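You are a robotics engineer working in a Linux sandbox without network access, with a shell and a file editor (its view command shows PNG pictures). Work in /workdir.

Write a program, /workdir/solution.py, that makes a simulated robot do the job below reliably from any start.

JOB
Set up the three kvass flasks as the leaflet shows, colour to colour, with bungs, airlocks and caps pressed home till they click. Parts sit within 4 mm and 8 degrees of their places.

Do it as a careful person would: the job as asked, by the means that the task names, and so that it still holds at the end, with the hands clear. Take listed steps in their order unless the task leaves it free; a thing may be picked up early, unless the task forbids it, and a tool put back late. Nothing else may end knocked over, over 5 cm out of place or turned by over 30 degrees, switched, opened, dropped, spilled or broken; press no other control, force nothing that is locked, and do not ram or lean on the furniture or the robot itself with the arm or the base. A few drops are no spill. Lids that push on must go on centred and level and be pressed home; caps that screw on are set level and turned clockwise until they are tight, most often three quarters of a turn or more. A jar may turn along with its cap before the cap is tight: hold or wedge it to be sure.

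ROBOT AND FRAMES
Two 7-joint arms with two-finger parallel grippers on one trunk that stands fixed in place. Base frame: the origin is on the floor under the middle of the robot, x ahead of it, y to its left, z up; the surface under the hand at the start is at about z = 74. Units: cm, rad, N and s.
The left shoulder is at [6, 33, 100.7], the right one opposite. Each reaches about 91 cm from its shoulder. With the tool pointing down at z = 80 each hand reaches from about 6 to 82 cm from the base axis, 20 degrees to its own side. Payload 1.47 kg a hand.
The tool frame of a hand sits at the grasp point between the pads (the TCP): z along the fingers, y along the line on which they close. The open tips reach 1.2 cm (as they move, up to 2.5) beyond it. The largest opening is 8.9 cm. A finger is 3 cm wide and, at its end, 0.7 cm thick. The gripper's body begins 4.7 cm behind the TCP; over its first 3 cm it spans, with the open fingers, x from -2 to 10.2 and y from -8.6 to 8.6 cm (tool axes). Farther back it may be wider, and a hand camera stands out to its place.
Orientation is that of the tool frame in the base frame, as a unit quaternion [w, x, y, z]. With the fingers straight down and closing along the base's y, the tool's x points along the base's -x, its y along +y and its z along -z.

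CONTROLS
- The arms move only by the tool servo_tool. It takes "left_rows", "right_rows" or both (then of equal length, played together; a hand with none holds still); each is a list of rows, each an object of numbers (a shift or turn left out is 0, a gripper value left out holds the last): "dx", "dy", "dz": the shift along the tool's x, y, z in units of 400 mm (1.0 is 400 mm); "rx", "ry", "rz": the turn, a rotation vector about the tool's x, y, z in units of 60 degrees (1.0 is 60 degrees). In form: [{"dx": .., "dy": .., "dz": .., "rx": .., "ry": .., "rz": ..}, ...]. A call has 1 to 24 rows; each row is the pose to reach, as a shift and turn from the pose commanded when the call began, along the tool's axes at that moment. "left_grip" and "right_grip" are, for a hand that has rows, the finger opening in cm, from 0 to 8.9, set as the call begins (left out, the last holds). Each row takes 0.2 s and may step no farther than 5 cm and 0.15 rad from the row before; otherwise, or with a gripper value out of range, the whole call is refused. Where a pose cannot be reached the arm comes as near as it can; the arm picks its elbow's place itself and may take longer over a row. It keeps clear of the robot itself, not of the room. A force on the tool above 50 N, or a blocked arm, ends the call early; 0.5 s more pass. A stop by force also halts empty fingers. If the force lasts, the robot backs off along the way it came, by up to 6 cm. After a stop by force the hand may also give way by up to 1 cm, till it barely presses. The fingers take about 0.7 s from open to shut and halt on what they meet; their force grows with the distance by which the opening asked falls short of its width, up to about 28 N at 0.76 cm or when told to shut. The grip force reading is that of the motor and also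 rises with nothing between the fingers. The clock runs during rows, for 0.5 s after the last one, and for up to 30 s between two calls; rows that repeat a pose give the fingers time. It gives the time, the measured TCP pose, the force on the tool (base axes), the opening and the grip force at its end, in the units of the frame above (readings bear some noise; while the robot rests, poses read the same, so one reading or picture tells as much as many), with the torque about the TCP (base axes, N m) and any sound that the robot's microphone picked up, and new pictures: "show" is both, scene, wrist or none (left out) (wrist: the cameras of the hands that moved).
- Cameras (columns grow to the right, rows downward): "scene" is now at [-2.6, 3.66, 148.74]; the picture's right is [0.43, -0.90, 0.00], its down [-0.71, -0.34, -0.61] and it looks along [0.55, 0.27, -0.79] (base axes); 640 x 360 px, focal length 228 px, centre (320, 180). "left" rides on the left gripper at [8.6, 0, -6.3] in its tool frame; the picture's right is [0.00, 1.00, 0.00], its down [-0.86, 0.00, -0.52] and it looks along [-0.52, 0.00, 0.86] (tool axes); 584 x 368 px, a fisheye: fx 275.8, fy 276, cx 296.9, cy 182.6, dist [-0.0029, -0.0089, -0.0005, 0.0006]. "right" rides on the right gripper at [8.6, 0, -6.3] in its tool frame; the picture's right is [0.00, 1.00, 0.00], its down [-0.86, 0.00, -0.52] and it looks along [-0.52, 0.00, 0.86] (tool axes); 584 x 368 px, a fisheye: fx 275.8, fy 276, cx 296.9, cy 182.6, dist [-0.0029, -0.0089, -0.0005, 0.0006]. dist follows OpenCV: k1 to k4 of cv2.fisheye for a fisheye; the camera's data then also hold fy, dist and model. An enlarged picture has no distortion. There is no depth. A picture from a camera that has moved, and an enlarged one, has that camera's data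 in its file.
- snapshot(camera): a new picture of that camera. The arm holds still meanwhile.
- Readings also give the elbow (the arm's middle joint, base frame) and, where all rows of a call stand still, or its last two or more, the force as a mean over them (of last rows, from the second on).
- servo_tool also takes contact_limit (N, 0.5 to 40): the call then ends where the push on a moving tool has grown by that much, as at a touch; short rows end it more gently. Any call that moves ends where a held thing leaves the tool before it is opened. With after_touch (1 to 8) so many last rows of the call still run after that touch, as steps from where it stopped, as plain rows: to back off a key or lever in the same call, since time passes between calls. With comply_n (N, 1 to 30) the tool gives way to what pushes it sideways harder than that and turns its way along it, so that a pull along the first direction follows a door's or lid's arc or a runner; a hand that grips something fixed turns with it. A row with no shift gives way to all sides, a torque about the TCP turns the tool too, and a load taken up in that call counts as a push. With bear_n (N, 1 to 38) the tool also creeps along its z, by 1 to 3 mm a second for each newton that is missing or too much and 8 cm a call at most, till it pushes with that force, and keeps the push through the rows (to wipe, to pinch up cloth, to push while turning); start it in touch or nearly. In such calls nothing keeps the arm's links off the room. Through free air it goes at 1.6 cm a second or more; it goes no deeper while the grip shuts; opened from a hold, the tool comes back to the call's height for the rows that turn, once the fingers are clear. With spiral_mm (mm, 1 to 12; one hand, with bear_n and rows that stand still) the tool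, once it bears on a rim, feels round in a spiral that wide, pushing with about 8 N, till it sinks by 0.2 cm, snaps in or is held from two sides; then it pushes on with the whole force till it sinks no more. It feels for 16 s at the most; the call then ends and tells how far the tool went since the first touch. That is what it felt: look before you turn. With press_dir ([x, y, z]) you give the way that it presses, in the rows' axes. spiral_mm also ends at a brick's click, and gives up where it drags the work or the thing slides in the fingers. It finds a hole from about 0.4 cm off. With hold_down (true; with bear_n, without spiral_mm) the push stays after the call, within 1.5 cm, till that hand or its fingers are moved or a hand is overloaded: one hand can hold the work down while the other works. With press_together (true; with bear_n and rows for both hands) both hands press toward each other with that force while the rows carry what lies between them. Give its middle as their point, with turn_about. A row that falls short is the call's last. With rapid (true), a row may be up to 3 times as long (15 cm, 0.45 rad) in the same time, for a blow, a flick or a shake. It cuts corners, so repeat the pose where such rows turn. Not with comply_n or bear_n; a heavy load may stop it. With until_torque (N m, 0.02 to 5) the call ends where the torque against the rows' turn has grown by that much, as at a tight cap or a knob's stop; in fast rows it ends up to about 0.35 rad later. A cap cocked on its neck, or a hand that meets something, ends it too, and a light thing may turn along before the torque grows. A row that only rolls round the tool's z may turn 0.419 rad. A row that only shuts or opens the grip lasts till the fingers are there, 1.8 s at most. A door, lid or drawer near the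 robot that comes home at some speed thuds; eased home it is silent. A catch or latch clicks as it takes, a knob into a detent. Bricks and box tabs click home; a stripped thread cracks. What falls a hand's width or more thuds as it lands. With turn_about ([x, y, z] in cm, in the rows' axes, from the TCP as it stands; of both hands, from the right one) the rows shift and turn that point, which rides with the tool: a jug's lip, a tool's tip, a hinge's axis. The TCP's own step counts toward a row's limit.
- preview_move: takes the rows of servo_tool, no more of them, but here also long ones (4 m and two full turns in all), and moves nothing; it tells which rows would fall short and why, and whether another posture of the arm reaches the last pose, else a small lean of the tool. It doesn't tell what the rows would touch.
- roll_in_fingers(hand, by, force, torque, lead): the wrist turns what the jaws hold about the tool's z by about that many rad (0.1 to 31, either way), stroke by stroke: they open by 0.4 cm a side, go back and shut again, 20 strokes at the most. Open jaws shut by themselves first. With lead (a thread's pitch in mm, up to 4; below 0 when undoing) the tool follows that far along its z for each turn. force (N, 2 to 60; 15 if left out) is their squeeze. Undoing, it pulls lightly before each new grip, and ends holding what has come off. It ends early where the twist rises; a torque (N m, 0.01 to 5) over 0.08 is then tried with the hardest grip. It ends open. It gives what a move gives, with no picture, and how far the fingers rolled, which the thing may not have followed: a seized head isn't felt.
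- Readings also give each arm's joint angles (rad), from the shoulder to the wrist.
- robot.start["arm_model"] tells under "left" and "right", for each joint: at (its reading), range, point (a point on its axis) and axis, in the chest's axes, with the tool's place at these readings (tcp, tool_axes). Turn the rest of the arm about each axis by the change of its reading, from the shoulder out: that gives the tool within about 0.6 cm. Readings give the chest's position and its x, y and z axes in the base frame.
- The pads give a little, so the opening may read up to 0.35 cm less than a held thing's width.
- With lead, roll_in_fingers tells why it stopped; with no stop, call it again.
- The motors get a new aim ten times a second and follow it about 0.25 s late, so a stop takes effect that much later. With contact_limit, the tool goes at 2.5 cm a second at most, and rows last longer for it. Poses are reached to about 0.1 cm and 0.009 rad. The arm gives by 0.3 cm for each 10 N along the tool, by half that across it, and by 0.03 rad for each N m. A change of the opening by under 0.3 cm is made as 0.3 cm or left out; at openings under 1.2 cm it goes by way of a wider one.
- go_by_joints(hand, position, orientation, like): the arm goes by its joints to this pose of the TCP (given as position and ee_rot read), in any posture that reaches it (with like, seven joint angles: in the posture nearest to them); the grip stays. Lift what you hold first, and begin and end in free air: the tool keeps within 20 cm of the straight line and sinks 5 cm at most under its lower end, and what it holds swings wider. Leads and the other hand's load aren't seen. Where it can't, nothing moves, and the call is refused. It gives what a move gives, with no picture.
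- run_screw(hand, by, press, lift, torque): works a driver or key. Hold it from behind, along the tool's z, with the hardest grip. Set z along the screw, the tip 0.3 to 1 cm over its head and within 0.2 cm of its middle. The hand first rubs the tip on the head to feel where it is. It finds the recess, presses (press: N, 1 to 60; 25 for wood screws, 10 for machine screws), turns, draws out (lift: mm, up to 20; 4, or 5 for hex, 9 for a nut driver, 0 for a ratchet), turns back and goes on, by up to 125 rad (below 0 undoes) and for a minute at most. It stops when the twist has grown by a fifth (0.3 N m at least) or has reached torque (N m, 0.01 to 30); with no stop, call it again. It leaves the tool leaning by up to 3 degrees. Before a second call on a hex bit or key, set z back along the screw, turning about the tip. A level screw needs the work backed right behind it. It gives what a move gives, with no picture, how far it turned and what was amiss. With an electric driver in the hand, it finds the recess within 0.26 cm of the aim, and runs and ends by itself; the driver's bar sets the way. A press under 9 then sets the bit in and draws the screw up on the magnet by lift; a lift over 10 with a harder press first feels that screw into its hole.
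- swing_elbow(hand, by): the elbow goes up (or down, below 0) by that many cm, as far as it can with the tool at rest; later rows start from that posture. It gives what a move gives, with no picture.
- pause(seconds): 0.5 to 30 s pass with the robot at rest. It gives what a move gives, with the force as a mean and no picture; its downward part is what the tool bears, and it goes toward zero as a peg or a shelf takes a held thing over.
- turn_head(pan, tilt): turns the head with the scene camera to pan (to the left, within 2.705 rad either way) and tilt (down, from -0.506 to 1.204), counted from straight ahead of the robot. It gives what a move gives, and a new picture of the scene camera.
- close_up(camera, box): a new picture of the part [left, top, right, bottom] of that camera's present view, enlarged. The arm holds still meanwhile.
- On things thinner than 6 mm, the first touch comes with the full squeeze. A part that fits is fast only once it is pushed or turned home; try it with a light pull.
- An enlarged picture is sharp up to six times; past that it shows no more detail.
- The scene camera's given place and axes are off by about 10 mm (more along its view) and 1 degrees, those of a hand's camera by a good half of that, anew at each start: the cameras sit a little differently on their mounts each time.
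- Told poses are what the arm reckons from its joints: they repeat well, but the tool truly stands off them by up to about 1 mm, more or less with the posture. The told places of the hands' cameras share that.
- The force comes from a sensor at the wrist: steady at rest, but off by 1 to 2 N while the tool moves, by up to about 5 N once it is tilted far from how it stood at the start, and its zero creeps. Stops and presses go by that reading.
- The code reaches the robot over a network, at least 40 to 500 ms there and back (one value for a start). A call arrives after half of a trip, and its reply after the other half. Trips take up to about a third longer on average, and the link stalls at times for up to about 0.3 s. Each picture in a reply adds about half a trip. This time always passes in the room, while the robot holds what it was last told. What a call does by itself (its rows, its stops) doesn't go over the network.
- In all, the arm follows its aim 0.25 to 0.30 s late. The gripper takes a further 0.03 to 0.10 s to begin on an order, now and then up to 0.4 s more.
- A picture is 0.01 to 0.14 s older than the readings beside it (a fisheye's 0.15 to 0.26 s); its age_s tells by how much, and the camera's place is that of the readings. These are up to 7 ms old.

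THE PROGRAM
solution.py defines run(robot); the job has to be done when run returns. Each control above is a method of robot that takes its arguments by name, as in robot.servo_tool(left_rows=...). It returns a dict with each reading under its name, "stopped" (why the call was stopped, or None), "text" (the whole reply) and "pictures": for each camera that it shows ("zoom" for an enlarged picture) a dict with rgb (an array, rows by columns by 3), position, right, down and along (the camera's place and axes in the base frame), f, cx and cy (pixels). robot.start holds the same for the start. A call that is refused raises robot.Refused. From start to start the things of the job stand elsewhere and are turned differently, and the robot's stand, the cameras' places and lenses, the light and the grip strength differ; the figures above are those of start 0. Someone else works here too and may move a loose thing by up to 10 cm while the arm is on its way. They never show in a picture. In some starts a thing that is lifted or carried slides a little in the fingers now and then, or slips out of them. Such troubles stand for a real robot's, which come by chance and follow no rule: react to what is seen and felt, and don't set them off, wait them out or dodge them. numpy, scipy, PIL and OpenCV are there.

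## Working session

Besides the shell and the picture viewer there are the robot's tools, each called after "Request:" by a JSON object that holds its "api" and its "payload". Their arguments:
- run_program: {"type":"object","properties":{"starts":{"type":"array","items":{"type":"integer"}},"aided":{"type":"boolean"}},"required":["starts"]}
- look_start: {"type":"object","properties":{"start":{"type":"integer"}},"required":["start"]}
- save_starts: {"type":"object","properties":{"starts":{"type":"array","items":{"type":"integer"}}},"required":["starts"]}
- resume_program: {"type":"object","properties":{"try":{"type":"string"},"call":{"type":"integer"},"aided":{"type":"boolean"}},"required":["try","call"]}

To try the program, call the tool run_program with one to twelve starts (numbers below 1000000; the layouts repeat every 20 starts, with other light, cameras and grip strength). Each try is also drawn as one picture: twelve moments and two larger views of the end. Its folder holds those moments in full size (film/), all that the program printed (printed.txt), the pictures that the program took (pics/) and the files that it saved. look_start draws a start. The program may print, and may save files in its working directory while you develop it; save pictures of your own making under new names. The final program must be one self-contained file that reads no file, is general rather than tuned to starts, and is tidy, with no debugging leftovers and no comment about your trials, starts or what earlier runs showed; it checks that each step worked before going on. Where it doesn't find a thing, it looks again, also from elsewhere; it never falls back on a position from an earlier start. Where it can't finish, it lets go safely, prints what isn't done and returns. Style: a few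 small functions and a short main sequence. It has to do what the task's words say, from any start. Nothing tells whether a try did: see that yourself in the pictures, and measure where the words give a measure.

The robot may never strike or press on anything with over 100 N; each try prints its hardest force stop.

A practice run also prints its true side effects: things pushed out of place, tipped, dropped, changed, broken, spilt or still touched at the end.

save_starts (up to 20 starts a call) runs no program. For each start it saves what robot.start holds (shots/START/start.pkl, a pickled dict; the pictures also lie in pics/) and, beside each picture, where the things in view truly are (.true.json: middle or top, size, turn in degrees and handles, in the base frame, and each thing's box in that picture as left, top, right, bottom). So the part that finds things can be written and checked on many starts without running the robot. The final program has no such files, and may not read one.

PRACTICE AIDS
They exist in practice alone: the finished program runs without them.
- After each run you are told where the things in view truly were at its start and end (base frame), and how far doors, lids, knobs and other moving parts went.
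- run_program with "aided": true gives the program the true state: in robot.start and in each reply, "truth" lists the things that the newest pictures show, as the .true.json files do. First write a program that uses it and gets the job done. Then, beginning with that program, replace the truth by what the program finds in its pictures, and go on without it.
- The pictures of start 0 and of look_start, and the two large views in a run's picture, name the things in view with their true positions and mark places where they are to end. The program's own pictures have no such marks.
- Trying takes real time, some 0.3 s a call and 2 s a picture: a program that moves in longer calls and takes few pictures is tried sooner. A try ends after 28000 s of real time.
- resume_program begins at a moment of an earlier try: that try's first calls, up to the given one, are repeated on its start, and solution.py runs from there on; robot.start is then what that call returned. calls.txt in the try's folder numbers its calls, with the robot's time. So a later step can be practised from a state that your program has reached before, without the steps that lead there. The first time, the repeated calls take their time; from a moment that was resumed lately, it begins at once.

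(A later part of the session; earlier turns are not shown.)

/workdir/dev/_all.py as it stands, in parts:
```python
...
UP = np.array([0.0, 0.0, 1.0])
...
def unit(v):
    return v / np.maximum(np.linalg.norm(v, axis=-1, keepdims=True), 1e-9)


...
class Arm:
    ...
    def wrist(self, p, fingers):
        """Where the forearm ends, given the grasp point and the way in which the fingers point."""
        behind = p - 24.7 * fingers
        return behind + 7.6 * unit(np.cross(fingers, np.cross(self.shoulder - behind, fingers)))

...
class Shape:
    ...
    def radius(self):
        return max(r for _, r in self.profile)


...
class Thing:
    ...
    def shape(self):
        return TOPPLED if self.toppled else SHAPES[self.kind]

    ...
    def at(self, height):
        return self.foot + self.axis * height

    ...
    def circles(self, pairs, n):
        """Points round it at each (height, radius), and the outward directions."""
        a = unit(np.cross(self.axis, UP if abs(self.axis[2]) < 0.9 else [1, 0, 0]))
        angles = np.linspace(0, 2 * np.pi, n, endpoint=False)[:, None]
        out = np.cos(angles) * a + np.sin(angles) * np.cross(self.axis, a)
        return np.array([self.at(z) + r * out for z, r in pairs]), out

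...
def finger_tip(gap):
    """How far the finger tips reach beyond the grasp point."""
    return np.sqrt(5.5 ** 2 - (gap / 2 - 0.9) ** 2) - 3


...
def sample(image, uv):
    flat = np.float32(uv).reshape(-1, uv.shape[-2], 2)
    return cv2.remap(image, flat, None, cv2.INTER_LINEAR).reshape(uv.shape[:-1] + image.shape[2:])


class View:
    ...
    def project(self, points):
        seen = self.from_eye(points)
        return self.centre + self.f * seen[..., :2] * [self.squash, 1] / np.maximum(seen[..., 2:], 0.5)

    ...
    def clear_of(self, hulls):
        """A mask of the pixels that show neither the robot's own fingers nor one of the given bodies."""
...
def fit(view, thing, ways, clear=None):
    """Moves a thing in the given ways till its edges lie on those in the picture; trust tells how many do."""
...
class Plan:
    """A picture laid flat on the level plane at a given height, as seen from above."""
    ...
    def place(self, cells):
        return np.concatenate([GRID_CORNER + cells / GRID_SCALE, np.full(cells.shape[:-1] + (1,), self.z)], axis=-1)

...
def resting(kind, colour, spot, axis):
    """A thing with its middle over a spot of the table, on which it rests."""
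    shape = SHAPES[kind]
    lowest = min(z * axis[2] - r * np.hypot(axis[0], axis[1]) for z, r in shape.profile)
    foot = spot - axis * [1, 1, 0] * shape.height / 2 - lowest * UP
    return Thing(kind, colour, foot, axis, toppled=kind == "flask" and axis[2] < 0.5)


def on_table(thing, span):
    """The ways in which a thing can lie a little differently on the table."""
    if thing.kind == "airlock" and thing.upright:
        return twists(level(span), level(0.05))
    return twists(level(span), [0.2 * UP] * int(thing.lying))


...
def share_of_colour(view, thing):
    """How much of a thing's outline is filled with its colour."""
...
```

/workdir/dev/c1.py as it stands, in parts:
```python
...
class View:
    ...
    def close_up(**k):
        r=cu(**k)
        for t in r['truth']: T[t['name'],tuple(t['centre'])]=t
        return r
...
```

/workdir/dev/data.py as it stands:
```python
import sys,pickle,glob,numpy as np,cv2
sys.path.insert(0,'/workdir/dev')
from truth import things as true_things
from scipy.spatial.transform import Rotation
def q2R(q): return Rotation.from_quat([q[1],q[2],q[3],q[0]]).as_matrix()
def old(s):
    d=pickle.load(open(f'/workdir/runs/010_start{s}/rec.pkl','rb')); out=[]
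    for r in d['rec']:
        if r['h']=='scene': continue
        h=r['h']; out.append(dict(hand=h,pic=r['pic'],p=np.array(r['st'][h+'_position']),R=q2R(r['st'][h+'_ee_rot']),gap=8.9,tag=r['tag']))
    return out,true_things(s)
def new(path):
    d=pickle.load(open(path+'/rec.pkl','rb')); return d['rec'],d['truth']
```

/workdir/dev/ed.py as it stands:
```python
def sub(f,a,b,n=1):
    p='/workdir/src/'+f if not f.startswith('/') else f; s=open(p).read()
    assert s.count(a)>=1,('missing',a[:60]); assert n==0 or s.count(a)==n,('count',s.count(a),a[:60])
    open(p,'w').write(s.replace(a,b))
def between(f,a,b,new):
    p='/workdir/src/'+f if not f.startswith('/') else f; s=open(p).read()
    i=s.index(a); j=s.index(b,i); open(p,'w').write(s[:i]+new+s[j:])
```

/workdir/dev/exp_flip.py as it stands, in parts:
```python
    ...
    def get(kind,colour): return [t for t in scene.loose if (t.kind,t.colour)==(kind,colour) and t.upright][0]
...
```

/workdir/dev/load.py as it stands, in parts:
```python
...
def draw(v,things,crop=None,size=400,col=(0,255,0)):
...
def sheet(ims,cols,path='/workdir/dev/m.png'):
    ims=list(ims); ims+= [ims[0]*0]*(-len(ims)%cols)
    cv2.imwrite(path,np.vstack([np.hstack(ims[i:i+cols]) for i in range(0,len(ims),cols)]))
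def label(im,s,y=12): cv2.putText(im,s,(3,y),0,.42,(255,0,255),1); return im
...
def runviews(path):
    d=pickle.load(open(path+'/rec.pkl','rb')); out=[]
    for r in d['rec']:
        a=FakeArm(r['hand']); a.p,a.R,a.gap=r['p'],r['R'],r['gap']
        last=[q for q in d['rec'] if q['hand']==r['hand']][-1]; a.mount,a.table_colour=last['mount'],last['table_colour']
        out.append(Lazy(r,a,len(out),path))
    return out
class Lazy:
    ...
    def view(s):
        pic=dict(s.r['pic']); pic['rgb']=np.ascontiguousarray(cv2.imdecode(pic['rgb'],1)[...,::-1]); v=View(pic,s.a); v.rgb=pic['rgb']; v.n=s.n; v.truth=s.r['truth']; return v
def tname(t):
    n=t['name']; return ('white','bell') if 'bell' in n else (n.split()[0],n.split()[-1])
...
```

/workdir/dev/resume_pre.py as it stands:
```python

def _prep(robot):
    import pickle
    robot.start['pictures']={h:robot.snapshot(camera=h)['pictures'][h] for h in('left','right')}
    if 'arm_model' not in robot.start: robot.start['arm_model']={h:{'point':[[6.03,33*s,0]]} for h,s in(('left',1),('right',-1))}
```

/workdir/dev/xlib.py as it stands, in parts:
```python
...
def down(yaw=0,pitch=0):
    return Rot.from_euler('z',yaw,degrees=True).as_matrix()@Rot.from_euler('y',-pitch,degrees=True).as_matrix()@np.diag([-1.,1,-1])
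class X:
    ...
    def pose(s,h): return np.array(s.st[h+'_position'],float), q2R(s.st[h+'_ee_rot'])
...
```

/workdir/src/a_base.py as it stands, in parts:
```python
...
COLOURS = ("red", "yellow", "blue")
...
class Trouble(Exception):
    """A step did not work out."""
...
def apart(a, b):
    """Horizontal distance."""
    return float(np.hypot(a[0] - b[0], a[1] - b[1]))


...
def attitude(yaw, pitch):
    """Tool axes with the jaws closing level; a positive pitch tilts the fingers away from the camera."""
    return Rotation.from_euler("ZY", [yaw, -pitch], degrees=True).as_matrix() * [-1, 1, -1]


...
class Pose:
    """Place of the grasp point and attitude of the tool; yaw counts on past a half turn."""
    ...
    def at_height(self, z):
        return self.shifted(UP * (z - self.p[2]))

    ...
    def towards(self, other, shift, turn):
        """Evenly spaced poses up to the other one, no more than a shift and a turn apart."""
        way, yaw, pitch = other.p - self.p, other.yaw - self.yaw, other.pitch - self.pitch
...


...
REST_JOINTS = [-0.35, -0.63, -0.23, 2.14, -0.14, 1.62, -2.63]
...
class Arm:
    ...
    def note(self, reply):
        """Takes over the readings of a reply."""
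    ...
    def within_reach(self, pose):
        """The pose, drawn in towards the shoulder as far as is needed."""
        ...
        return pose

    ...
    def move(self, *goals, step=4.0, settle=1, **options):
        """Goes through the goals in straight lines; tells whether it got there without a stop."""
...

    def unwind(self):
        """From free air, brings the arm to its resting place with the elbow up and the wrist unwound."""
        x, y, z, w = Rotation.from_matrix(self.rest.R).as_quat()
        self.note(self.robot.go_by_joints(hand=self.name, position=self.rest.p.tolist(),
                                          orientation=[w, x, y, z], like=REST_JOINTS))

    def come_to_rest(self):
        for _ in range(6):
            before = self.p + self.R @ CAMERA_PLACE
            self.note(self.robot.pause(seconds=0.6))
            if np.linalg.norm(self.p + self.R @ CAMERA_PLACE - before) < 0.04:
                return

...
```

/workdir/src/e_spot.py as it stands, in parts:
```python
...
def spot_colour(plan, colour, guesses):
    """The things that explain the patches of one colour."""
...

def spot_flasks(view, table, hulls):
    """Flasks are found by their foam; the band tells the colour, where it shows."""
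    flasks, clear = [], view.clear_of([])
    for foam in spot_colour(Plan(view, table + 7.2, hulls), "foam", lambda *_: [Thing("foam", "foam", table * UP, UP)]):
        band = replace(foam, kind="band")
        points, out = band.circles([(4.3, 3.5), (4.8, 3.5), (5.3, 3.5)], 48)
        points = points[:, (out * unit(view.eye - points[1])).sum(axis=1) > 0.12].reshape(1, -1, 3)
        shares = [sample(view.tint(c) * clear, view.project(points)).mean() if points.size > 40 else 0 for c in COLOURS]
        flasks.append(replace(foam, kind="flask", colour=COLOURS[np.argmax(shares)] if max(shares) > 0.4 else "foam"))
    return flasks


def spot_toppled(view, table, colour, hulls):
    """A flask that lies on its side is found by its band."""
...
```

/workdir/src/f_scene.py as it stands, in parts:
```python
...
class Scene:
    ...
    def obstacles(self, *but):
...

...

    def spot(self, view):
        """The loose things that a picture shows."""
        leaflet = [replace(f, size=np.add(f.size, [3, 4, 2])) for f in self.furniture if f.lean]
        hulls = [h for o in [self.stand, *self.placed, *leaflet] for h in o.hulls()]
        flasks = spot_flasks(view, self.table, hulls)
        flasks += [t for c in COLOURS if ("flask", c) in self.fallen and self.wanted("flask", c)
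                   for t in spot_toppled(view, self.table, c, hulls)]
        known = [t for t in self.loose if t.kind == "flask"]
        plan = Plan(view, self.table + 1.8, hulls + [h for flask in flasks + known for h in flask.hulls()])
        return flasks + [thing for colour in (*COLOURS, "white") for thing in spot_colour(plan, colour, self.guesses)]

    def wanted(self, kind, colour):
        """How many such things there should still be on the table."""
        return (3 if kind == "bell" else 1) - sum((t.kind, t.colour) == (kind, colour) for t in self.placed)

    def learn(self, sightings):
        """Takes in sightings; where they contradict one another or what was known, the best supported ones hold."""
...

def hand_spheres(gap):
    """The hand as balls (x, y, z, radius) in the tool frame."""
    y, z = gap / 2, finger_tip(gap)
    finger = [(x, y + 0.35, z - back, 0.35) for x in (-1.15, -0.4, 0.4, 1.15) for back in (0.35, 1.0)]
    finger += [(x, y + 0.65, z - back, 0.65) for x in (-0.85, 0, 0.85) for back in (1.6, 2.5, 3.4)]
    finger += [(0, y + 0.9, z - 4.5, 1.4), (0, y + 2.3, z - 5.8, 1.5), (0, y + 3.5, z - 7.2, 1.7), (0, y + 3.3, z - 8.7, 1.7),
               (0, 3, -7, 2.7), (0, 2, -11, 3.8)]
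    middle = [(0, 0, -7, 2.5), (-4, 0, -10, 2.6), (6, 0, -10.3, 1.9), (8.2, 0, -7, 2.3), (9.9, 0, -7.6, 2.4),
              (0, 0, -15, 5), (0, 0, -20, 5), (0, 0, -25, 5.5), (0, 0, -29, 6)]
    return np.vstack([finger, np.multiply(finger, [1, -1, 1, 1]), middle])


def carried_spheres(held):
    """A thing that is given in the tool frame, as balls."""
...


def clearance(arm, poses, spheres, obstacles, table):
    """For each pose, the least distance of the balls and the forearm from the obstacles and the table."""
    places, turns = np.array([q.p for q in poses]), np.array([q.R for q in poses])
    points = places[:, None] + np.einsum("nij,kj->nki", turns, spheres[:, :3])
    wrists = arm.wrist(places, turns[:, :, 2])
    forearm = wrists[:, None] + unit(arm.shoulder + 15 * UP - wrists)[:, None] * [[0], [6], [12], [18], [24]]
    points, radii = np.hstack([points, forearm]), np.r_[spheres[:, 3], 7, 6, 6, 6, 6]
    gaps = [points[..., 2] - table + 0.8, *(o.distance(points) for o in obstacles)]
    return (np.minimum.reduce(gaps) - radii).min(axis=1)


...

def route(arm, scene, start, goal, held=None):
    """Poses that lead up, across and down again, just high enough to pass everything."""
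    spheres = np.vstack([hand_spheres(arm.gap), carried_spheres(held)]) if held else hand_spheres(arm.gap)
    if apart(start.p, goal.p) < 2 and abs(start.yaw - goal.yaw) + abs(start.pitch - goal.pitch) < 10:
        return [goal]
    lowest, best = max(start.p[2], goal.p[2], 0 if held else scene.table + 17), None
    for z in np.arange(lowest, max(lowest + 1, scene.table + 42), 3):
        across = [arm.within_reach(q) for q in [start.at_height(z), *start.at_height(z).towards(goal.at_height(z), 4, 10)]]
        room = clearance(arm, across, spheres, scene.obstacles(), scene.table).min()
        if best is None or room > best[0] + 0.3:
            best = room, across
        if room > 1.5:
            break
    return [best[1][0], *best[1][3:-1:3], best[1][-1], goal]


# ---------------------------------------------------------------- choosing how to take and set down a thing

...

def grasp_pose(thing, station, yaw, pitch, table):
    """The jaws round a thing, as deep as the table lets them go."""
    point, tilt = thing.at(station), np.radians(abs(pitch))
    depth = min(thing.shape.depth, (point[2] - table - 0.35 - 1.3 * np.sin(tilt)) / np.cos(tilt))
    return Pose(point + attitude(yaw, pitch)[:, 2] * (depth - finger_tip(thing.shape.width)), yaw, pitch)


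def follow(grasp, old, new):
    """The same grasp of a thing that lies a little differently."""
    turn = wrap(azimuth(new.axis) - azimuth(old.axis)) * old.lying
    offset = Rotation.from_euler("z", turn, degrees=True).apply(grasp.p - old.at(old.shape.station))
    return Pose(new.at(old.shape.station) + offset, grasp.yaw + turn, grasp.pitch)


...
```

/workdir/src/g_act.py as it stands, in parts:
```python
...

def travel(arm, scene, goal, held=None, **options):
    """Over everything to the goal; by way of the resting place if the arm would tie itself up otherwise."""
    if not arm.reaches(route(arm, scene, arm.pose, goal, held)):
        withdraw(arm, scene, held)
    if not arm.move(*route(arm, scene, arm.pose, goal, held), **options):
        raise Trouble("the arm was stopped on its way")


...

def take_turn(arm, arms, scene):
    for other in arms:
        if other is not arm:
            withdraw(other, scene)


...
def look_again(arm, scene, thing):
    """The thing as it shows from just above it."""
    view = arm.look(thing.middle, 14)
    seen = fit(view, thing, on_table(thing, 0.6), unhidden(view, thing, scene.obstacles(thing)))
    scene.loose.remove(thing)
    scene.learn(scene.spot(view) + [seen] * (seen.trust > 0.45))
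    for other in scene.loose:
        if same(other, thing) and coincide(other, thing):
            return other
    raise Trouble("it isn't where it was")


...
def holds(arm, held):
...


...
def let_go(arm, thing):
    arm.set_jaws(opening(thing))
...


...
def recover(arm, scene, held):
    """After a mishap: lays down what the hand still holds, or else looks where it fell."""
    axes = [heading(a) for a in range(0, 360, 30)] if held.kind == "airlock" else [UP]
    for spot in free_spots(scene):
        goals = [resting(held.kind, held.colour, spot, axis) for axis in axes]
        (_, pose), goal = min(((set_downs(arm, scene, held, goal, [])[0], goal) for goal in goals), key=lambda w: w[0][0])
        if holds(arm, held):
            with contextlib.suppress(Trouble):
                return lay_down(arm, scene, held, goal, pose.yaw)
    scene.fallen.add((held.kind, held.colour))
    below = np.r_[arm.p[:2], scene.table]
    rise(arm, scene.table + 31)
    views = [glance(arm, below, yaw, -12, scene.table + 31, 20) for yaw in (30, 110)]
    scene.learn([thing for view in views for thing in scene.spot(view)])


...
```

```bash
cd /workdir && python3 dev/sum.py 021_start2 210 75
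```

```text
===== 021_start2 2210.6
  #  109.9 red cap right grasp [ 44.37 -18.23 77.11] y-45 p33 put [43.28 -8.65 77.28] y-45 p-57 price 0.6 DETOUR
 166.6 measure_held v15 red cap [41.9 -7.25 80.86] tilt 89.7 tr 0.87 ERR [0. 0.05 0.06] truetilt 90 slid [-0.22 0.02 0.26] 0deg gap 4.17
  #  174.6 red cap right grasp [41.22 -6.59 77.11] y-225 p-55 put [47.09 -3.35 76.35] y0 p35 price 2.7 DETOUR
 201.2 preview travel ['right hand would fall short: row 4, 5, 6, 7, 8 (row 4: joint 3, 5 at its end (1 is at the shoulder); short by 0.1 cm and 0.052 rad; another posture of the arm reaches the']
 210.5 REFUSED go_by_joints it found no way there; nothing moved
 213.3 lay_down TROUBLE the arm was stopped on its way
 213.3 preview travel ['right hand would fall short: row 4, 5, 6, 7 (row 4: joint 2, 7 at its end (1 is at the shoulder); short by 4.8 cm and 0.419 rad; another posture of the arm reaches the la']
 216.5 REFUSED go_by_joints it found no way there; nothing moved
 221.5 lay_down TROUBLE the arm was stopped on its way
 221.5 preview travel ['right hand would fall short: row 2, 3, 4, 5 (row 2: joint 2, 7 at its end (1 is at the shoulder); short by 8.7 cm and 0.506 rad; another posture of the arm reaches the la']
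 225.1 REFUSED go_by_joints it found no way there; nothing moved
 228.3 lay_down TROUBLE the arm was stopped on its way
 228.3 preview travel ['right hand would fall short: row 2, 3, 4, 5 (row 2: joint 2, 7 at its end (1 is at the shoulder); short by 10.8 cm and 0.454 rad; another posture of the arm reaches the l']
 232.2 REFUSED go_by_joints it found no way there; nothing moved
 236.0 lay_down TROUBLE the arm was stopped on its way
 239.4 r {'right_grip': 8.9} [ 36.52 -23.56 112.09] F [1.1, -0.1, 0.6] gap 8.89 ['heard: thud, thud']
  #  270.0 white bell left grasp [56.19 47.39 77.56] y90 p-55 put [ 42.19 -11.35 76.69] y0 p35 price 1.3 DETOUR
  #  323.2 white bell right grasp [ 45.84 -11.35 76.92] y0 p-55 put [49.77 -3.35 77.63] y-180 p35 price 6.8 DETOUR
  #  385.1 yellow bung left grasp [68.23 7.61 77.03] y105 p-55 put [ 42.23 -11.35 77.62] y0 p35 price 0.7 DETOUR
  #  438.9 blue cap left grasp [40.48 11.31 77.11] y30 p33 put [39.98 8.48 77.28] y90 p-57 price 2.9 DETOUR
  #  504.9 white bell right grasp [39.08 26.78 77.56] y-60 p-55 put [42.19 26.65 76.69] y0 p35 price 1.4 DETOUR
  #  957.8 red airlock left grasp [46.47 4.88 77.11] y42 p-15 put [46.49 -9.89 77.11] y30 p-15 price 6.6 DETOUR
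  # 1004.0 red airlock left grasp [ 45.93 -10.22 77.06] y30 p-45 put [55.07 22.47 92.26] y60 p45 price 0.1
1051.1 l {'bear_n': 8, 'spiral_mm': 4} [55.12 22.29 92.18] F [-0.6, -0.1, 0.3] gap 3.53 ['the left tool went since the first touch: [0.02, -0.04, -1.79]', 'stopped in row 4 (left hand): it sank and bears again, or is 
  # 1124.7 blue airlock left grasp [ 54.22 -20.8 77.06] y70 p-45 put [55.61 5.01 92.26] y45 p45 price 0.4
1141.5 l {'contact_limit': 6} [ 55.03 -21.37 79.46] F [-0.5, 1.0, 0.5] gap 4.79 ['the left forearm leant on something, up to 49 N', 'hardest press of base, trunk or arm so far: 49 N', 'stops so far: 1', 'stopped in ro
1143.1 pick TROUBLE the fingers met something
  # 1273.1 white bell left grasp [40.78 26.75 76.92] y179 p-55 put [54.69 13.21 95.73] y45 p35 price 3.8
1305.1 pick TROUBLE the jaws didn't shut on it
  # 1334.1 white bell right grasp [50.05 -5.24 76.92] y-45 p-55 put [38.95 30.07 77.77] y30 p35 price 5.2 DETOUR
  # 1387.3 white bell left grasp [42.77 32.27 76.92] y30 p-55 put [54.69 13.21 95.73] y45 p35 price 2.0
1409.4 pick TROUBLE the jaws didn't shut on it
  # 1430.0 white bell left grasp [41.88 31.83 76.92] y31 p-55 put [54.69 13.21 95.73] y45 p35 price 1.5
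1455.8 pick TROUBLE the jaws didn't shut on it
  # 1474.5 white bell right grasp [43.97 26.66 77.23] y-11 p33 put [39.38 34.31 77.23] y30 p33 price 6.0 DETOUR
1507.2 measure_held v119 white bell [40.49 34.91 80.02] tilt 91.2 tr 0.81 ERR [0.39 0.21 0.02] truetilt 89 slid [-0.4 0.02 0.42] 1deg gap 1.99
  # 1529.4 white bell left grasp [42.77 36.27 76.92] y30 p-55 put [55.12 4.41 95.73] y45 p35 price 2.4
1536.5 pick TROUBLE it isn't where it was
  # 1546.0 white bell right grasp [35.63 29.85 77.23] y13 p33 put [56.92 3.65 94.54] y-75 p-57 price 3.0
1557.4 v121 look_again: white bell [37.23 30.1 75.14] tilt 90.0 tr 0.78 ERR [-0.57 -0.1 0.14] truetilt 88 moved [-0.41 -0.2 0. ]
1566.5 v122 pick: white bell [37.23 29.85 75.14] tilt 90.0 tr 0.22 ERR [-0.57 -0.35 0.14] truetilt 88 moved [-0. -0.25 0. ]
1566.5 pick TROUBLE it is gone from between the fingers
  # 1578.7 white bell left grasp [42.03 35.84 77.11] y30 p-45 put [54.99 4.28 95.15] y45 p45 price 2.7
1585.4 pick TROUBLE it isn't where it was
  # 1585.4 white bell left grasp [40.7 35.15 77.11] y30 p-45 put [ 47.95 -10.08 77.11] y90 p-45 price 5.7 DETOUR
  # 1658.8 white bell right grasp [ 47.95 -14.61 76.92] y-90 p-55 put [54.83 6.57 95.73] y-30 p35 price 2.0
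1681.6 pick TROUBLE the jaws didn't shut on it
  # 1692.9 white bell left grasp [40.95 31.05 76.92] y13 p-55 put [54.69 13.21 95.73] y45 p35 price 3.0
1715.0 pick TROUBLE the jaws didn't shut on it
  # 1737.6 white bell left grasp [39.22 30.49 77.23] y190 p33 put [57. 16.29 94.54] y60 p-57 price 2.7
1760.3 v135 pick: white bell [37.77 30.03 75.14] tilt 90.0 tr 0.43 ERR [ 0.57 -0.07 0.14] truetilt 88 moved [ 0.43 -0.07 0. ]
1760.3 pick TROUBLE it is gone from between the fingers
  # 1786.3 white bell left grasp [40.38 30.65 76.92] y10 p-55 put [54.69 13.21 95.73] y45 p35 price 2.7
1809.4 l {'left_grip': 0.0} [40.38 30.64 76.93] F [-0.2, 0.6, 0.0] gap 0.0 ['hardest press of base, trunk or arm so far: 49 N', 'stops so far: 1', 'stopped in row 3 (left hand): the held thing left the tool']
1811.3 pick TROUBLE the jaws didn't shut on it
  # 1833.9 white bell left grasp [47.39 -8.22 78.37] y30 p0 put [55.95 14.48 95.07] y45 p0 price 0.0
1845.6 v144 look_again: white bell [47.11 -7.62 75.78] tilt 0.0 tr 0.11 ERR [-0.39 2.98 0.78] truetilt 88 moved [-0.28 0.61 0. ]
1845.6 pick TROUBLE it isn't where it was
  # 1845.6 white bell left grasp [47.03 -7.23 76.92] y98 p-55 put [54.69 13.21 95.73] y45 p35 price 1.7
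1854.4 pick TROUBLE it isn't where it was
  # 1854.4 white bell left grasp [39.6 30.74 76.92] y24 p-55 put [55.12 4.41 95.73] y45 p35 price 1.7
1878.3 pick TROUBLE the jaws didn't shut on it
  # 1888.2 white bell right grasp [ 47.99 -13.68 76.92] y-82 p-55 put [54.83 6.57 95.73] y-30 p35 price 2.0
1910.8 pick TROUBLE the jaws didn't shut on it
  # 1930.2 white bell right grasp [ 48.26 -12.74 76.92] y-67 p-55 put [54.83 6.57 95.73] y-30 p35 price 1.5
1953.6 r {'right_grip': 0.0} [ 48.22 -12.67 76.99] F [1.2, 0.4, -0.4] gap 0.0 ['hardest press of base, trunk or arm so far: 49 N', 'stops so far: 1', 'stopped in row 3 (right hand): the held thing left the tool']
1955.7 pick TROUBLE the jaws didn't shut on it
  # 1967.0 white bell left grasp [39.03 30.05 76.92] y16 p-55 put [55.12 4.41 95.73] y45 p35 price 2.7
1989.5 pick TROUBLE the jaws didn't shut on it
  # 2019.8 white bell right grasp [45.33 -9.46 76.92] y-73 p-55 put [54.83 6.57 95.73] y-30 p35 price 2.0
2043.4 pick TROUBLE the jaws didn't shut on it
  # 2043.4 red cap right grasp [42.68 -5.57 76.84] y-30 p-55 put [ 46.59 -10.58 78.74] y-30 p35 price 5.0 DETOUR
2077.2 pick TROUBLE the fingers met something
  # 2077.2 red cap right grasp [39.34 -3.7 77.11] y-30 p33 put [43.03 33.05 77.54] y-120 p-57 price 5.3 DETOUR
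2112.2 v164 pick: red cap [40.15 -4.24 75.28] tilt 180.0 tr 0.42 ERR [-0.35 0.06 0.08] truetilt 180 moved [-0.23 0.01 0. ]
```

```bash
cd /workdir && grep -n "leant" runs/021_start2/log.txt | cut -c1-200; grep -n " 114[0-3]\.[0-9] s\| 19[0-9]\.[0-9] s\| 20[0-9]\.[0-9] s" runs/021_start2/calls.txt; grep -c "preview travel" runs/01[56]*/log.txt runs/020*/log.txt | grep -v ":0"; cat > solution.py <<'E'
import numpy as np, pickle
def run(robot):
    s=robot.start
    print(s['text'][:900])
    r=robot.turn_head(pan=0.0,tilt=0.8)
    z=robot.close_up(camera='scene',box=[200,60,440,250])
    import cv2
    cv2.imwrite('z.png',z['pictures']['zoom']['rgb'][...,::-1])
E
```

```text
260:1141.5    l {'contact_limit': 6} [ 55.03 -21.37  79.46] F [-0.5, 1.0, 0.5] gap 4.79 elbz 105.79 ['the left forearm leant on something, up to 49 N', 'hardest press of base, trunk or arm so far: 49 
261:1143.1    l {} [ 54.99 -21.42  83.48] F [-0.6, 0.9, 0.5] gap 4.79 elbz 107.58 ['the left forearm leant on something, up to 4 N', 'hardest press of base, trunk or arm so far: 49 N', 'stops so far: 
78:78 193.4 s servo_tool
79:79 194.9 s pause
80:80 195.4 s close_up
81:81 197.7 s servo_tool
82:82 199.6 s servo_tool
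83:83 201.2 s servo_tool
84:84 201.6 s preview_move
85:85 206.6 s servo_tool
86:86 209.0 s servo_tool
565:565 1141.5 s servo_tool
566:566 1143.1 s servo_tool
```

Request:
{"api": "resume_program", "payload": {"try": "021_start2", "call": 565, "aided": true}}

```text
start 2: the program ran to its end; ended at 1158 s after 2 calls; force stops 0; side effects: none; picture: runs/022_start2/film.png
truly, at the start (base frame, cm): flask stand middle [56.0, 14.6, 75.4], turned -87.0 degrees; red kvass flask middle [54.2, 35.7, 79.9], turned -84.0 degrees; float bell middle [56.2, 45.7, 75.7], turned 100.0 degrees; yellow kvass flask middle [71.9, 39.0, 79.9], turned 142.0 degrees; float bell middle [38.2, 28.0, 75.7], turned 101.0 degrees; blue kvass flask middle [43.4, 43.5, 79.9], turned -70.0 degrees; float bell middle [44.3, 32.2, 75.7], turned 34.0 degrees; red bung middle [37.9, -15.8, 75.2], turned -128.0 degrees; red airlock middle [44.4, 3.0, 75.8], turned -77.0 degrees; red dust cap middle [45.0, -19.1, 75.2], turned 60.0 degrees; yellow bung middle [68.6, 5.9, 75.2], turned -176.0 degrees; yellow airlock middle [53.4, -10.6, 75.8], turned -122.0 degrees; yellow dust cap middle [42.5, 20.4, 75.2], turned -125.0 degrees; blue bung middle [36.2, 3.3, 75.2], turned -154.0 degrees; blue airlock middle [53.5, -22.9, 75.8], turned -21.0 degrees; blue dust cap middle [41.4, 11.8, 75.2], turned -157.0 degrees
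truly, at the end (base frame, cm): flask stand middle [56.0, 14.6, 75.4], turned -87.0 degrees; red kvass flask middle [55.6, 23.4, 81.2], turned -98.0 degrees; float bell middle [48.3, -3.4, 75.7], turned -22.0 degrees; yellow kvass flask middle [56.2, 14.7, 81.2], turned 127.0 degrees; float bell middle [44.3, 26.3, 75.0], turned 87.0 degrees; blue kvass flask middle [56.5, 5.9, 81.2], turned -115.0 degrees; float bell middle [44.3, 32.2, 75.7], turned 34.0 degrees; red bung middle [55.6, 23.4, 87.1], turned -82.0 degrees; red airlock middle [45.3, 2.0, 75.8], turned -47.0 degrees; red dust cap middle [38.7, -10.9, 75.2], turned -172.0 degrees; yellow bung middle [56.2, 14.7, 87.1], turned -60.0 degrees; yellow airlock middle [66.0, 35.6, 75.8], turned -97.0 degrees; yellow dust cap middle [42.5, 20.4, 75.2], turned -125.0 degrees; blue bung middle [56.5, 5.9, 87.1], turned -140.0 degrees; blue airlock middle [53.5, -22.9, 75.8], turned -21.0 degrees; blue dust cap middle [41.9, 6.6, 76.1], turned -1.0 degrees
clock: 1155.8
left_position: [53.9, -21.05, 80.04]
left_ee_rot: [-0.328, -0.521, 0.755, -0.224]
left_force: [-0.4, 1.2, 0.6]
left_wrist_torque: [-0.11, -0.03, 0.1]
left_finger_gap: 4.76
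left_finger_force: 0.1
left_joint angles: [0.073, 1.26, 0.983, 1.29, -0.157, 0.71, -1.363]
left_elbow: [34.39, 26.5, 106.9]
right_position: [28.04, -51.99, 112.04]
right_ee_rot: [0.0, 0.5, 0.866, -0.001]
right_force: [0.3, 0.0, -0.8]
right_wrist_torque: [-0.01, 0.06, 0.01]
right_finger_gap: 8.89
right_finger_force: 0.0
right_joint angles: [-0.319, -0.639, -0.251, 2.142, -0.15, 1.623, -2.623]
right_elbow: [-7.12, -30.0, 127.28]
left joints allow a turn about the tool's z of: [1.92, -4.887]
chest position: [-0.02, -0.02, 100.7]
chest axes: [[1.0, 0.0, 0.0], [0.0, 1.0, 0.0], [0.0, 0.0, 1.0]]
head pan, tilt: [0.258, 0.941]
```

```bash
cd /workdir && ls runs/022_start2 runs/022_start2/film; python3 - <<'E'
import cv2,glob,numpy as np,pickle
from scipy.spatial.transform import Rotation as Ro
a=cv2.imread('/workdir/runs/022_start2/z.png'); b=cv2.imread(sorted(glob.glob('/workdir/runs/022_start2/film/*.png'))[0])
a=cv2.resize(a,(int(a.shape[1]*400/a.shape[0]),400)); cv2.imwrite('/workdir/dev/m.png',np.hstack([a,b]))
m=pickle.load(open('shots/0/start.pkl','rb'))['arm_model']['left']
def fk(q):
    P=np.array(m['point']+[m['tcp']],float); A=np.array(m['axis'],float)
    for i in range(7):
        R=Ro.from_rotvec(A[i]*(q[i]-m['at'][i])); P[i+1:]=P[i]+R.apply(P[i+1:]-P[i]); A[i+1:]=R.apply(A[i+1:]) if i<6 else A[i+1:]
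    return P+[0,0,100.7],A
np.set_printoptions(precision=1,suppress=True)
P,A=fk([0.073, 1.26, 0.983, 1.29, -0.157, 0.71, -1.363]); print(P); print(A.round(2))
E
```

```text
runs/022_start2:
calls.txt
film
film.png
pics
printed.txt
solution.py
z.png

runs/022_start2/film:
00_0s.png
01_35s.png
02_76s.png
03_137s.png
04_193s.png
05_275s.png
06_429s.png
07_594s.png
08_778s.png
09_910s.png
10_1077s.png
11_1158s.png
[[  6.   33.  100.7]
 [  6.   33.  100.7]
 [ 33.8  31.  109.7]
 [ 34.4  26.6 106.9]
 [ 53.8  -0.5  95.8]
 [ 53.8  -0.5  95.8]
 [ 57.9 -10.8  90.3]
 [ 54.  -21.   80. ]]
[[ 0.   0.  -1. ]
 [ 0.1  1.   0. ]
 [-0.9  0.1 -0.3]
 [ 0.3  0.5 -0.8]
 [-0.4  0.8  0.4]
 [ 0.4  0.6 -0.7]
 [ 0.3  0.7  0.7]]
```

View /workdir/dev/m.png

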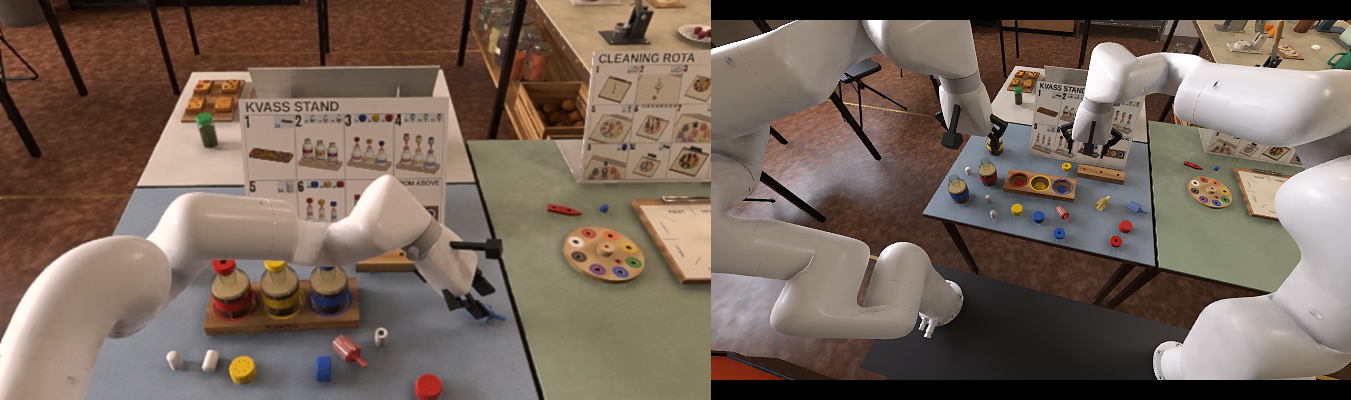

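```bash
cd /workdir/dev && python3 - <<'E'
from ed import *
between('f_scene.py','    wrists = arm.wrist(places','    gaps = [points','''    wrists = arm.wrist(places, turns[:, :, 2])
    inward = unit(arm.shoulder + 15 * UP - wrists)
    forearm = wrists[:, None] + FOREARM[:, :2] @ np.stack([inward, unit(np.cross(turns[:, :, 2], inward))], axis=1)
    points, radii = np.hstack([points, forearm]), np.r_[spheres[:, 3], FOREARM[:, 2]]
''')
sub('f_scene.py','''def hand_spheres(gap):''','''# The forearm as balls: how far from the wrist towards the elbow, how far to the side, radius.
FOREARM = np.array([(0, 0, 6), (0, 6, 5.5), (6, 6, 5.5), (12, 3, 6.5), (18, 0, 6), (24, 0, 6)])


def hand_spheres(gap):''')
E
cat > v1.py <<'E'
from load import *
ims=[]
for run in('021_start0','021_start2'):
  V=runviews('/workdir/runs/'+run); got={}
  for L in V[13:]:
    if L.r['where'][-2] not in('glance','look_again'): continue
    for t in L.r['truth']:
        c,k=tname(t)
        if k not in('cap','bell') or t['centre'][2]>77 or 5<t['tilt']<175: continue
        key=(k,t['tilt']>90,L.r['where'][-2])
        if got.get(key,0)>=3: continue
        v=L.view(); uv=v.project(np.array(t['centre']))
        if (uv<40).any() or (uv>np.array(v.size[::-1])-40).any() or v.clear_of([])[int(uv[1]),int(uv[0])]<1: continue
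        got[key]=got.get(key,0)+1
        ims.append((key,label(draw(v,[],(np.array(t['centre']),3.2),130),f"{L.n} {t['tilt']}")))
ims.sort(key=lambda x:x[0]); sheet([i for _,i in ims],11)
E
python3 v1.py
```

```text
Traceback (most recent call last):
  File "/workdir/dev/v1.py", line 16, in <module>
    ims.sort(key=lambda x:x[0]); sheet([i for _,i in ims],11)
                                 ~~~~~^^^^^^^^^^^^^^^^^^^^^^^
  File "/workdir/dev/load.py", line 27, in sheet
    ims=list(ims); ims+= [ims[0]*0]*(-len(ims)%cols)
                          ~~~^^^
IndexError: list index out of range
```

View /workdir/dev/m.png

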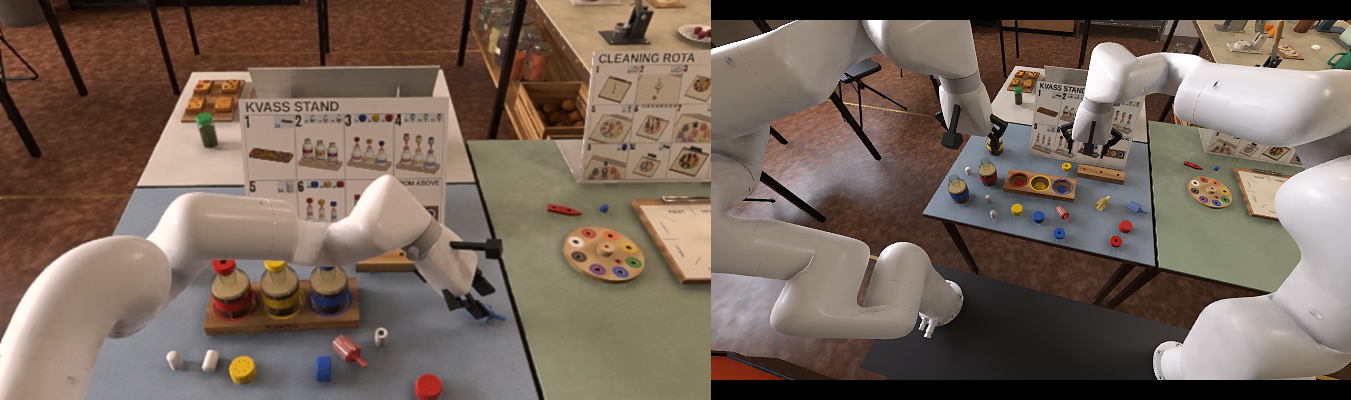

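```bash
cd /workdir/dev && sed -i "s/L.r\['where'\]\[-2\]/[w for w in L.r['where']+['x'] if w not in('look','_vi')][-2]/g" v1.py && python3 - <<'E'
from load import *
V=runviews('/workdir/runs/021_start0'); print(V[20].r['where'],V[19].r['where'],V[5].r['where'])
E
sed -i "s/\[w for w in L.r\['where'\]+\['x'\] if w not in('look','_vi')\]\[-2\]/L.r['where'][-1]/g" v1.py; python3 v1.py
```

```text
['carry', 'g', 'pick'] ['g', 'pick', 'look_again'] ['g', 'survey', 'glance']
```

View /workdir/dev/m.png

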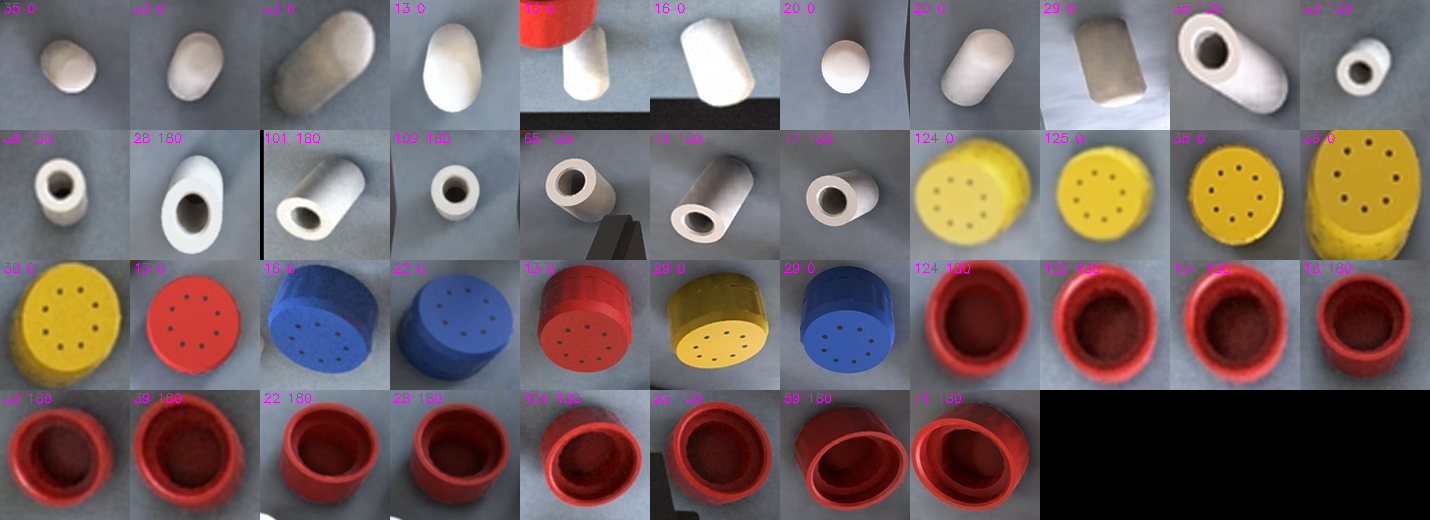

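```bash
cd /workdir/dev && cat > v2.py <<'E'
from load import *
from multiprocessing import Pool
def stat(view,thing):
    facing=thing.axis@unit(view.eye-thing.middle)
    rings=thing.circles([(thing.shape.height*(facing>0),k*thing.shape.radius) for k in (0.25,0.8,0.92)],24)[0]
    L=sample(view.light,view.project(rings)).max(axis=2)
    return np.median(L[0])-np.median(L[1]), np.median(L[0])-np.median(L[2]), np.median(L[0])-np.median(L[1:].max(axis=0)),facing
def one(run):
  V=runviews('/workdir/runs/'+run); out=[]
  for L in V[1:]:
    if L.r['where'][-1] not in('glance','look_again'): continue
    v=None
    for t in L.r['truth']:
        c,k=tname(t)
        if k not in('cap','bell') or t['centre'][2]>77 or 5<t['tilt']<175: continue
        v=v or L.view(); p=np.array(t['centre']); uv=v.project(p)
        if (uv<30).any() or (uv>np.array(v.size[::-1])-30).any() or v.clear_of([])[int(uv[1]),int(uv[0])]<1: continue
        th=resting(k,c,np.r_[p[:2],74.03],UP); th=fit(v,th,on_table(th,.3))
        if th.trust<.45 or share_of_colour(v,th)<.5: continue
        out.append((k,t['tilt']>90,*stat(v,th),run,L.n))
  return out
if __name__=='__main__':
    with Pool(2) as P: R=sum(P.map(one,['021_start0','021_start2','020_start9','020_start12','020_start13','020_start15','020_start17','020_start18']),[])
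    for k in('cap','bell'):
        for inv in(False,True):
            A=np.array([r[2:6] for r in R if r[:2]==(k,inv)]); print(k,inv,len(A))
            for j in range(3): print('   ',np.percentile(A[:,j],[0,1,5,50,95,100]))
    print([r for r in R if not r[1] and r[4]<-.15][:10])
E
time python3 v2.py
```

```text
cap False 241
    [-0.05 -0.03 -0.01  0.    0.02  0.31]
    [0.02 0.04 0.07 0.17 0.26 1.42]
    [-0.07 -0.03 -0.02  0.    0.01  0.31]
cap True 22
    [-0.88 -0.83 -0.65 -0.43 -0.07  0.05]
    [-1.16 -1.15 -1.1  -0.8  -0.26 -0.06]
    [-1.16 -1.16 -1.14 -0.84 -0.38 -0.3 ]
bell False 233
    [0.02 0.02 0.05 0.13 0.29 0.74]
    [0.07 0.13 0.16 0.29 0.43 1.01]
    [0.02 0.02 0.05 0.13 0.29 0.74]
bell True 11
    [-2.1  -2.04 -1.81 -1.05 -0.07 -0.04]
    [-2.09 -2.03 -1.8  -0.98  0.01  0.06]
    [-2.1  -2.04 -1.81 -1.06 -0.27 -0.26]
[]
real	0m13.931s
user	0m22.473s
sys	0m3.011s
```

```bash
cd /workdir/dev && python3 - <<'E'
from ed import *
sub('e_spot.py','''def spot_flasks(view''','''def right_way_round(view, thing):
    """A hollow thing, turned end for end if the end that faces the camera says so: the open one is dark inside."""
    facing = thing.axis @ unit(view.eye - thing.middle)
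    rings = thing.circles([(thing.shape.height * (facing > 0), k * thing.shape.radius) for k in (0.25, 0.8, 0.92)], 24)[0]
    light = sample(view.light, view.project(rings)).max(axis=2)
    dark = np.median(light[0]) < np.median(light[1:].max(axis=0)) - 0.18
    return replace(thing, foot=thing.top, axis=-thing.axis) if abs(facing) > 0.4 and dark == (facing > 0) else thing


def spot_flasks(view''')
between('f_scene.py','    def spot(self, view):','    def wanted(','''    def spot(self, view, fitted=()):
        """The loose things that a picture shows, along with those already fitted to it."""
        sheets = [replace(f, size=np.add(f.size, [3, 3, 2])).hulls()[0][:4] for f in self.furniture if f.lean]
        hulls = sheets + [h for o in [self.stand, *self.placed] for h in o.hulls()]
        flasks = spot_flasks(view, self.table, hulls)
        flasks += [t for c in COLOURS if ("flask", c) in self.fallen and self.wanted("flask", c)
                   for t in spot_toppled(view, self.table, c, hulls)]
        known = [t for t in self.loose if t.kind == "flask"]
        plan = Plan(view, self.table + 1.8, hulls + [h for flask in flasks + known for h in flask.hulls()])
        parts = [thing for colour in (*COLOURS, "white") for thing in spot_colour(plan, colour, self.guesses)]
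        return [right_way_round(view, t) if t.kind in ("bell", "cap") and (t.kind, t.colour) in self.fallen else t
                for t in [*flasks, *parts, *fitted]]

''')
sub('g_act.py','scene.learn(scene.spot(view) + [seen] * (seen.trust > 0.45))','scene.learn(scene.spot(view, [seen] * (seen.trust > 0.45)))')
between('f_scene.py','def grasp_pose(','def follow(','''def grasp_pose(thing, station, yaw, pitch, table):
    """The jaws round a thing, as deep as the table lets them go; if that is too little, farther along it."""
    point, tilt, fingers = thing.at(station), np.radians(abs(pitch)), attitude(yaw, pitch)[:, 2]
    depth = min(thing.shape.depth, (point[2] - table - 0.35 - 1.3 * np.sin(tilt)) / np.cos(tilt))
    along = fingers * [1, 1, 0] * max(0.3 - depth, 0) / max(np.sin(tilt) ** 2, 0.1) * thing.lying
    return Pose(point + along + fingers * (depth - finger_tip(thing.shape.width)), yaw, pitch)


''')
between('f_scene.py','def route(','# ---------------------------------------------------------------- choosing','''def route(arm, scene, start, goal, held=None, plumb=False):
    """Poses that lead up, across and down again, just high enough to pass everything; plumb: across with the fingers down."""
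    spheres = np.vstack([hand_spheres(arm.gap), carried_spheres(held)]) if held else hand_spheres(arm.gap)
    if apart(start.p, goal.p) < 2 and abs(start.yaw - goal.yaw) + abs(start.pitch - goal.pitch) < 10:
        return [goal]
    flat = [start]
    for stop in [replace(start, pitch=0), replace(goal, pitch=0)] * plumb + [goal]:
        flat += flat[-1].towards(stop.at_height(start.p[2]), 4, 10)
    lowest, best = max(start.p[2], goal.p[2], 0 if held else scene.table + 17), None
    for z in np.arange(lowest, max(lowest + 1, scene.table + 42), 3):
        across = [arm.within_reach(q.at_height(z)) for q in flat]
        room = clearance(arm, across, spheres, scene.obstacles(), scene.table).min()
        if best is None or room > best[0] + 0.3:
            best = room, across
        if room > 1.5:
            break
    return [best[1][0], *best[1][3:-1:3], best[1][-1], goal]


''')
between('g_act.py','def travel(','def take_turn(','''def open_route(arm, scene, goal, held):
    """A route to the goal on which the arm doesn't tie itself up, or None."""
    return next(filter(arm.reaches, (route(arm, scene, arm.pose, goal, held, plumb) for plumb in (False, True))), None)


def travel(arm, scene, goal, held=None, **options):
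    """Over everything to the goal; by way of the resting place if there is no other way."""
    path = open_route(arm, scene, goal, held)
    if not path:
        withdraw(arm, scene, held)
        path = open_route(arm, scene, goal, held) or route(arm, scene, arm.pose, goal, held)
    if not arm.move(*path, **options):
        raise Trouble("the arm was stopped on its way")


def withdraw(arm, scene, held=None):
    """Straight up out of whatever the hand is in, then to the resting place."""
    if apart(arm.p, arm.rest.p) > 2:
        arm.move(*open_route(arm, scene, arm.rest, held) or [arm.within_reach(arm.pose.at_height(arm.rest.p[2]))])
        if arm.p[2] < arm.rest.p[2] - 8 or not arm.unwind():
            arm.move(*route(arm, scene, arm.pose, arm.rest, held))
            arm.unwind()


''')
between('a_base.py','    def unwind(self):','    def come_to_rest','''    def unwind(self):
        """From free air, brings the arm to its resting place with the elbow up and the wrist unwound; tells whether it could."""
        x, y, z, w = Rotation.from_matrix(self.rest.R).as_quat()
        with contextlib.suppress(self.robot.Refused):
            self.note(self.robot.go_by_joints(hand=self.name, position=self.rest.p.tolist(),
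                                              orientation=[w, x, y, z], like=REST_JOINTS))
        return apart(self.p, self.rest.p) < 2

''')
sub('g_act.py','''    scene.fallen.add((held.kind, held.colour))
    below''','''    if holds(arm, held):
        arm.move(arm.pose.at_height(scene.table), step=1.0, contact_limit=4)
        let_go(arm, held)
    scene.fallen.add((held.kind, held.colour))
    below''')
E
cat > v3.py <<'E'
from load import *
from v2 import stat
for run in ['021_start0','021_start2']:
  for L in runviews('/workdir/runs/'+run):
    for w,i,o,_ in L.fits:
        if w=='look_again' and o.lying and o.kind in('cap','bell') and o.trust>.6:
            s=stat(L.view(),o); print(f'{o.kind[0]}{L.n}:{s[3]:.2f}/{s[2]:.2f}',end=' ')
E
python3 v3.py; cd ..; dev/mk.sh
```

```text
c16:-0.66/-0.79 b22:-0.11/-0.09 b107:0.70/-0.17 b112:0.14/0.14 b114:-0.66/-0.23 b118:0.16/0.15 b127:0.13/0.10 b132:0.14/0.16 b138:0.13/0.16 c147:0.05/0.02 c159:0.08/0.09 c16:-0.02/0.13 b23:-0.05/0.04 b105:0.14/0.10 b110:0.15/0.29 b115:0.14/0.35 b117:-0.69/-0.09 b121:0.71/-0.20 b123:0.03/0.11 b124:0.03/-0.03 b127:0.12/0.17 b129:0.14/0.30 b134:0.71/0.31 b139:0.14/0.32 b145:0.14/0.04 b146:0.15/0.36 b148:0.11/0.17 b153:0.12/0.12 b155:0.13/0.35 b160:0.11/0.13 c166:0.07/0.05 1454 dev/_all.py
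unused: []
```

```bash
cd /workdir/dev && python3 - <<'E'
from ed import *
sub('e_spot.py','''    dark = np.median(light[0]) < np.median(light[1:].max(axis=0)) - 0.18
    return replace(thing, foot=thing.top, axis=-thing.axis) if abs(facing) > 0.4 and dark == (facing > 0) else thing
''','''    darkness = np.median(light[1:].max(axis=0)) - np.median(light[0])
    wrong = (facing > 0.4 and darkness > 0.25) or (facing < -0.4 and darkness < 0.08)
    return replace(thing, foot=thing.top, axis=-thing.axis) if wrong else thing
''')
E
cd ..; dev/mk.sh; grep " 17[6-9]\.[0-9] s\| 18[0-5]\.[0-9] s" runs/016_start18/calls.txt
cat > dev/exp_pre.py <<'E'

_run0=run
def run(robot):
    _prep(robot); _run0(robot)
E
cat dev/_all.py dev/resume_pre.py dev/exp_pre.py dev/hook.py > solution.py
```

```text
1455 dev/_all.py
unused: []
94 176.3 s servo_tool
95 177.6 s servo_tool
96 179.0 s servo_tool
97 180.5 s servo_tool
98 182.5 s servo_tool
99 185.2 s servo_tool
```

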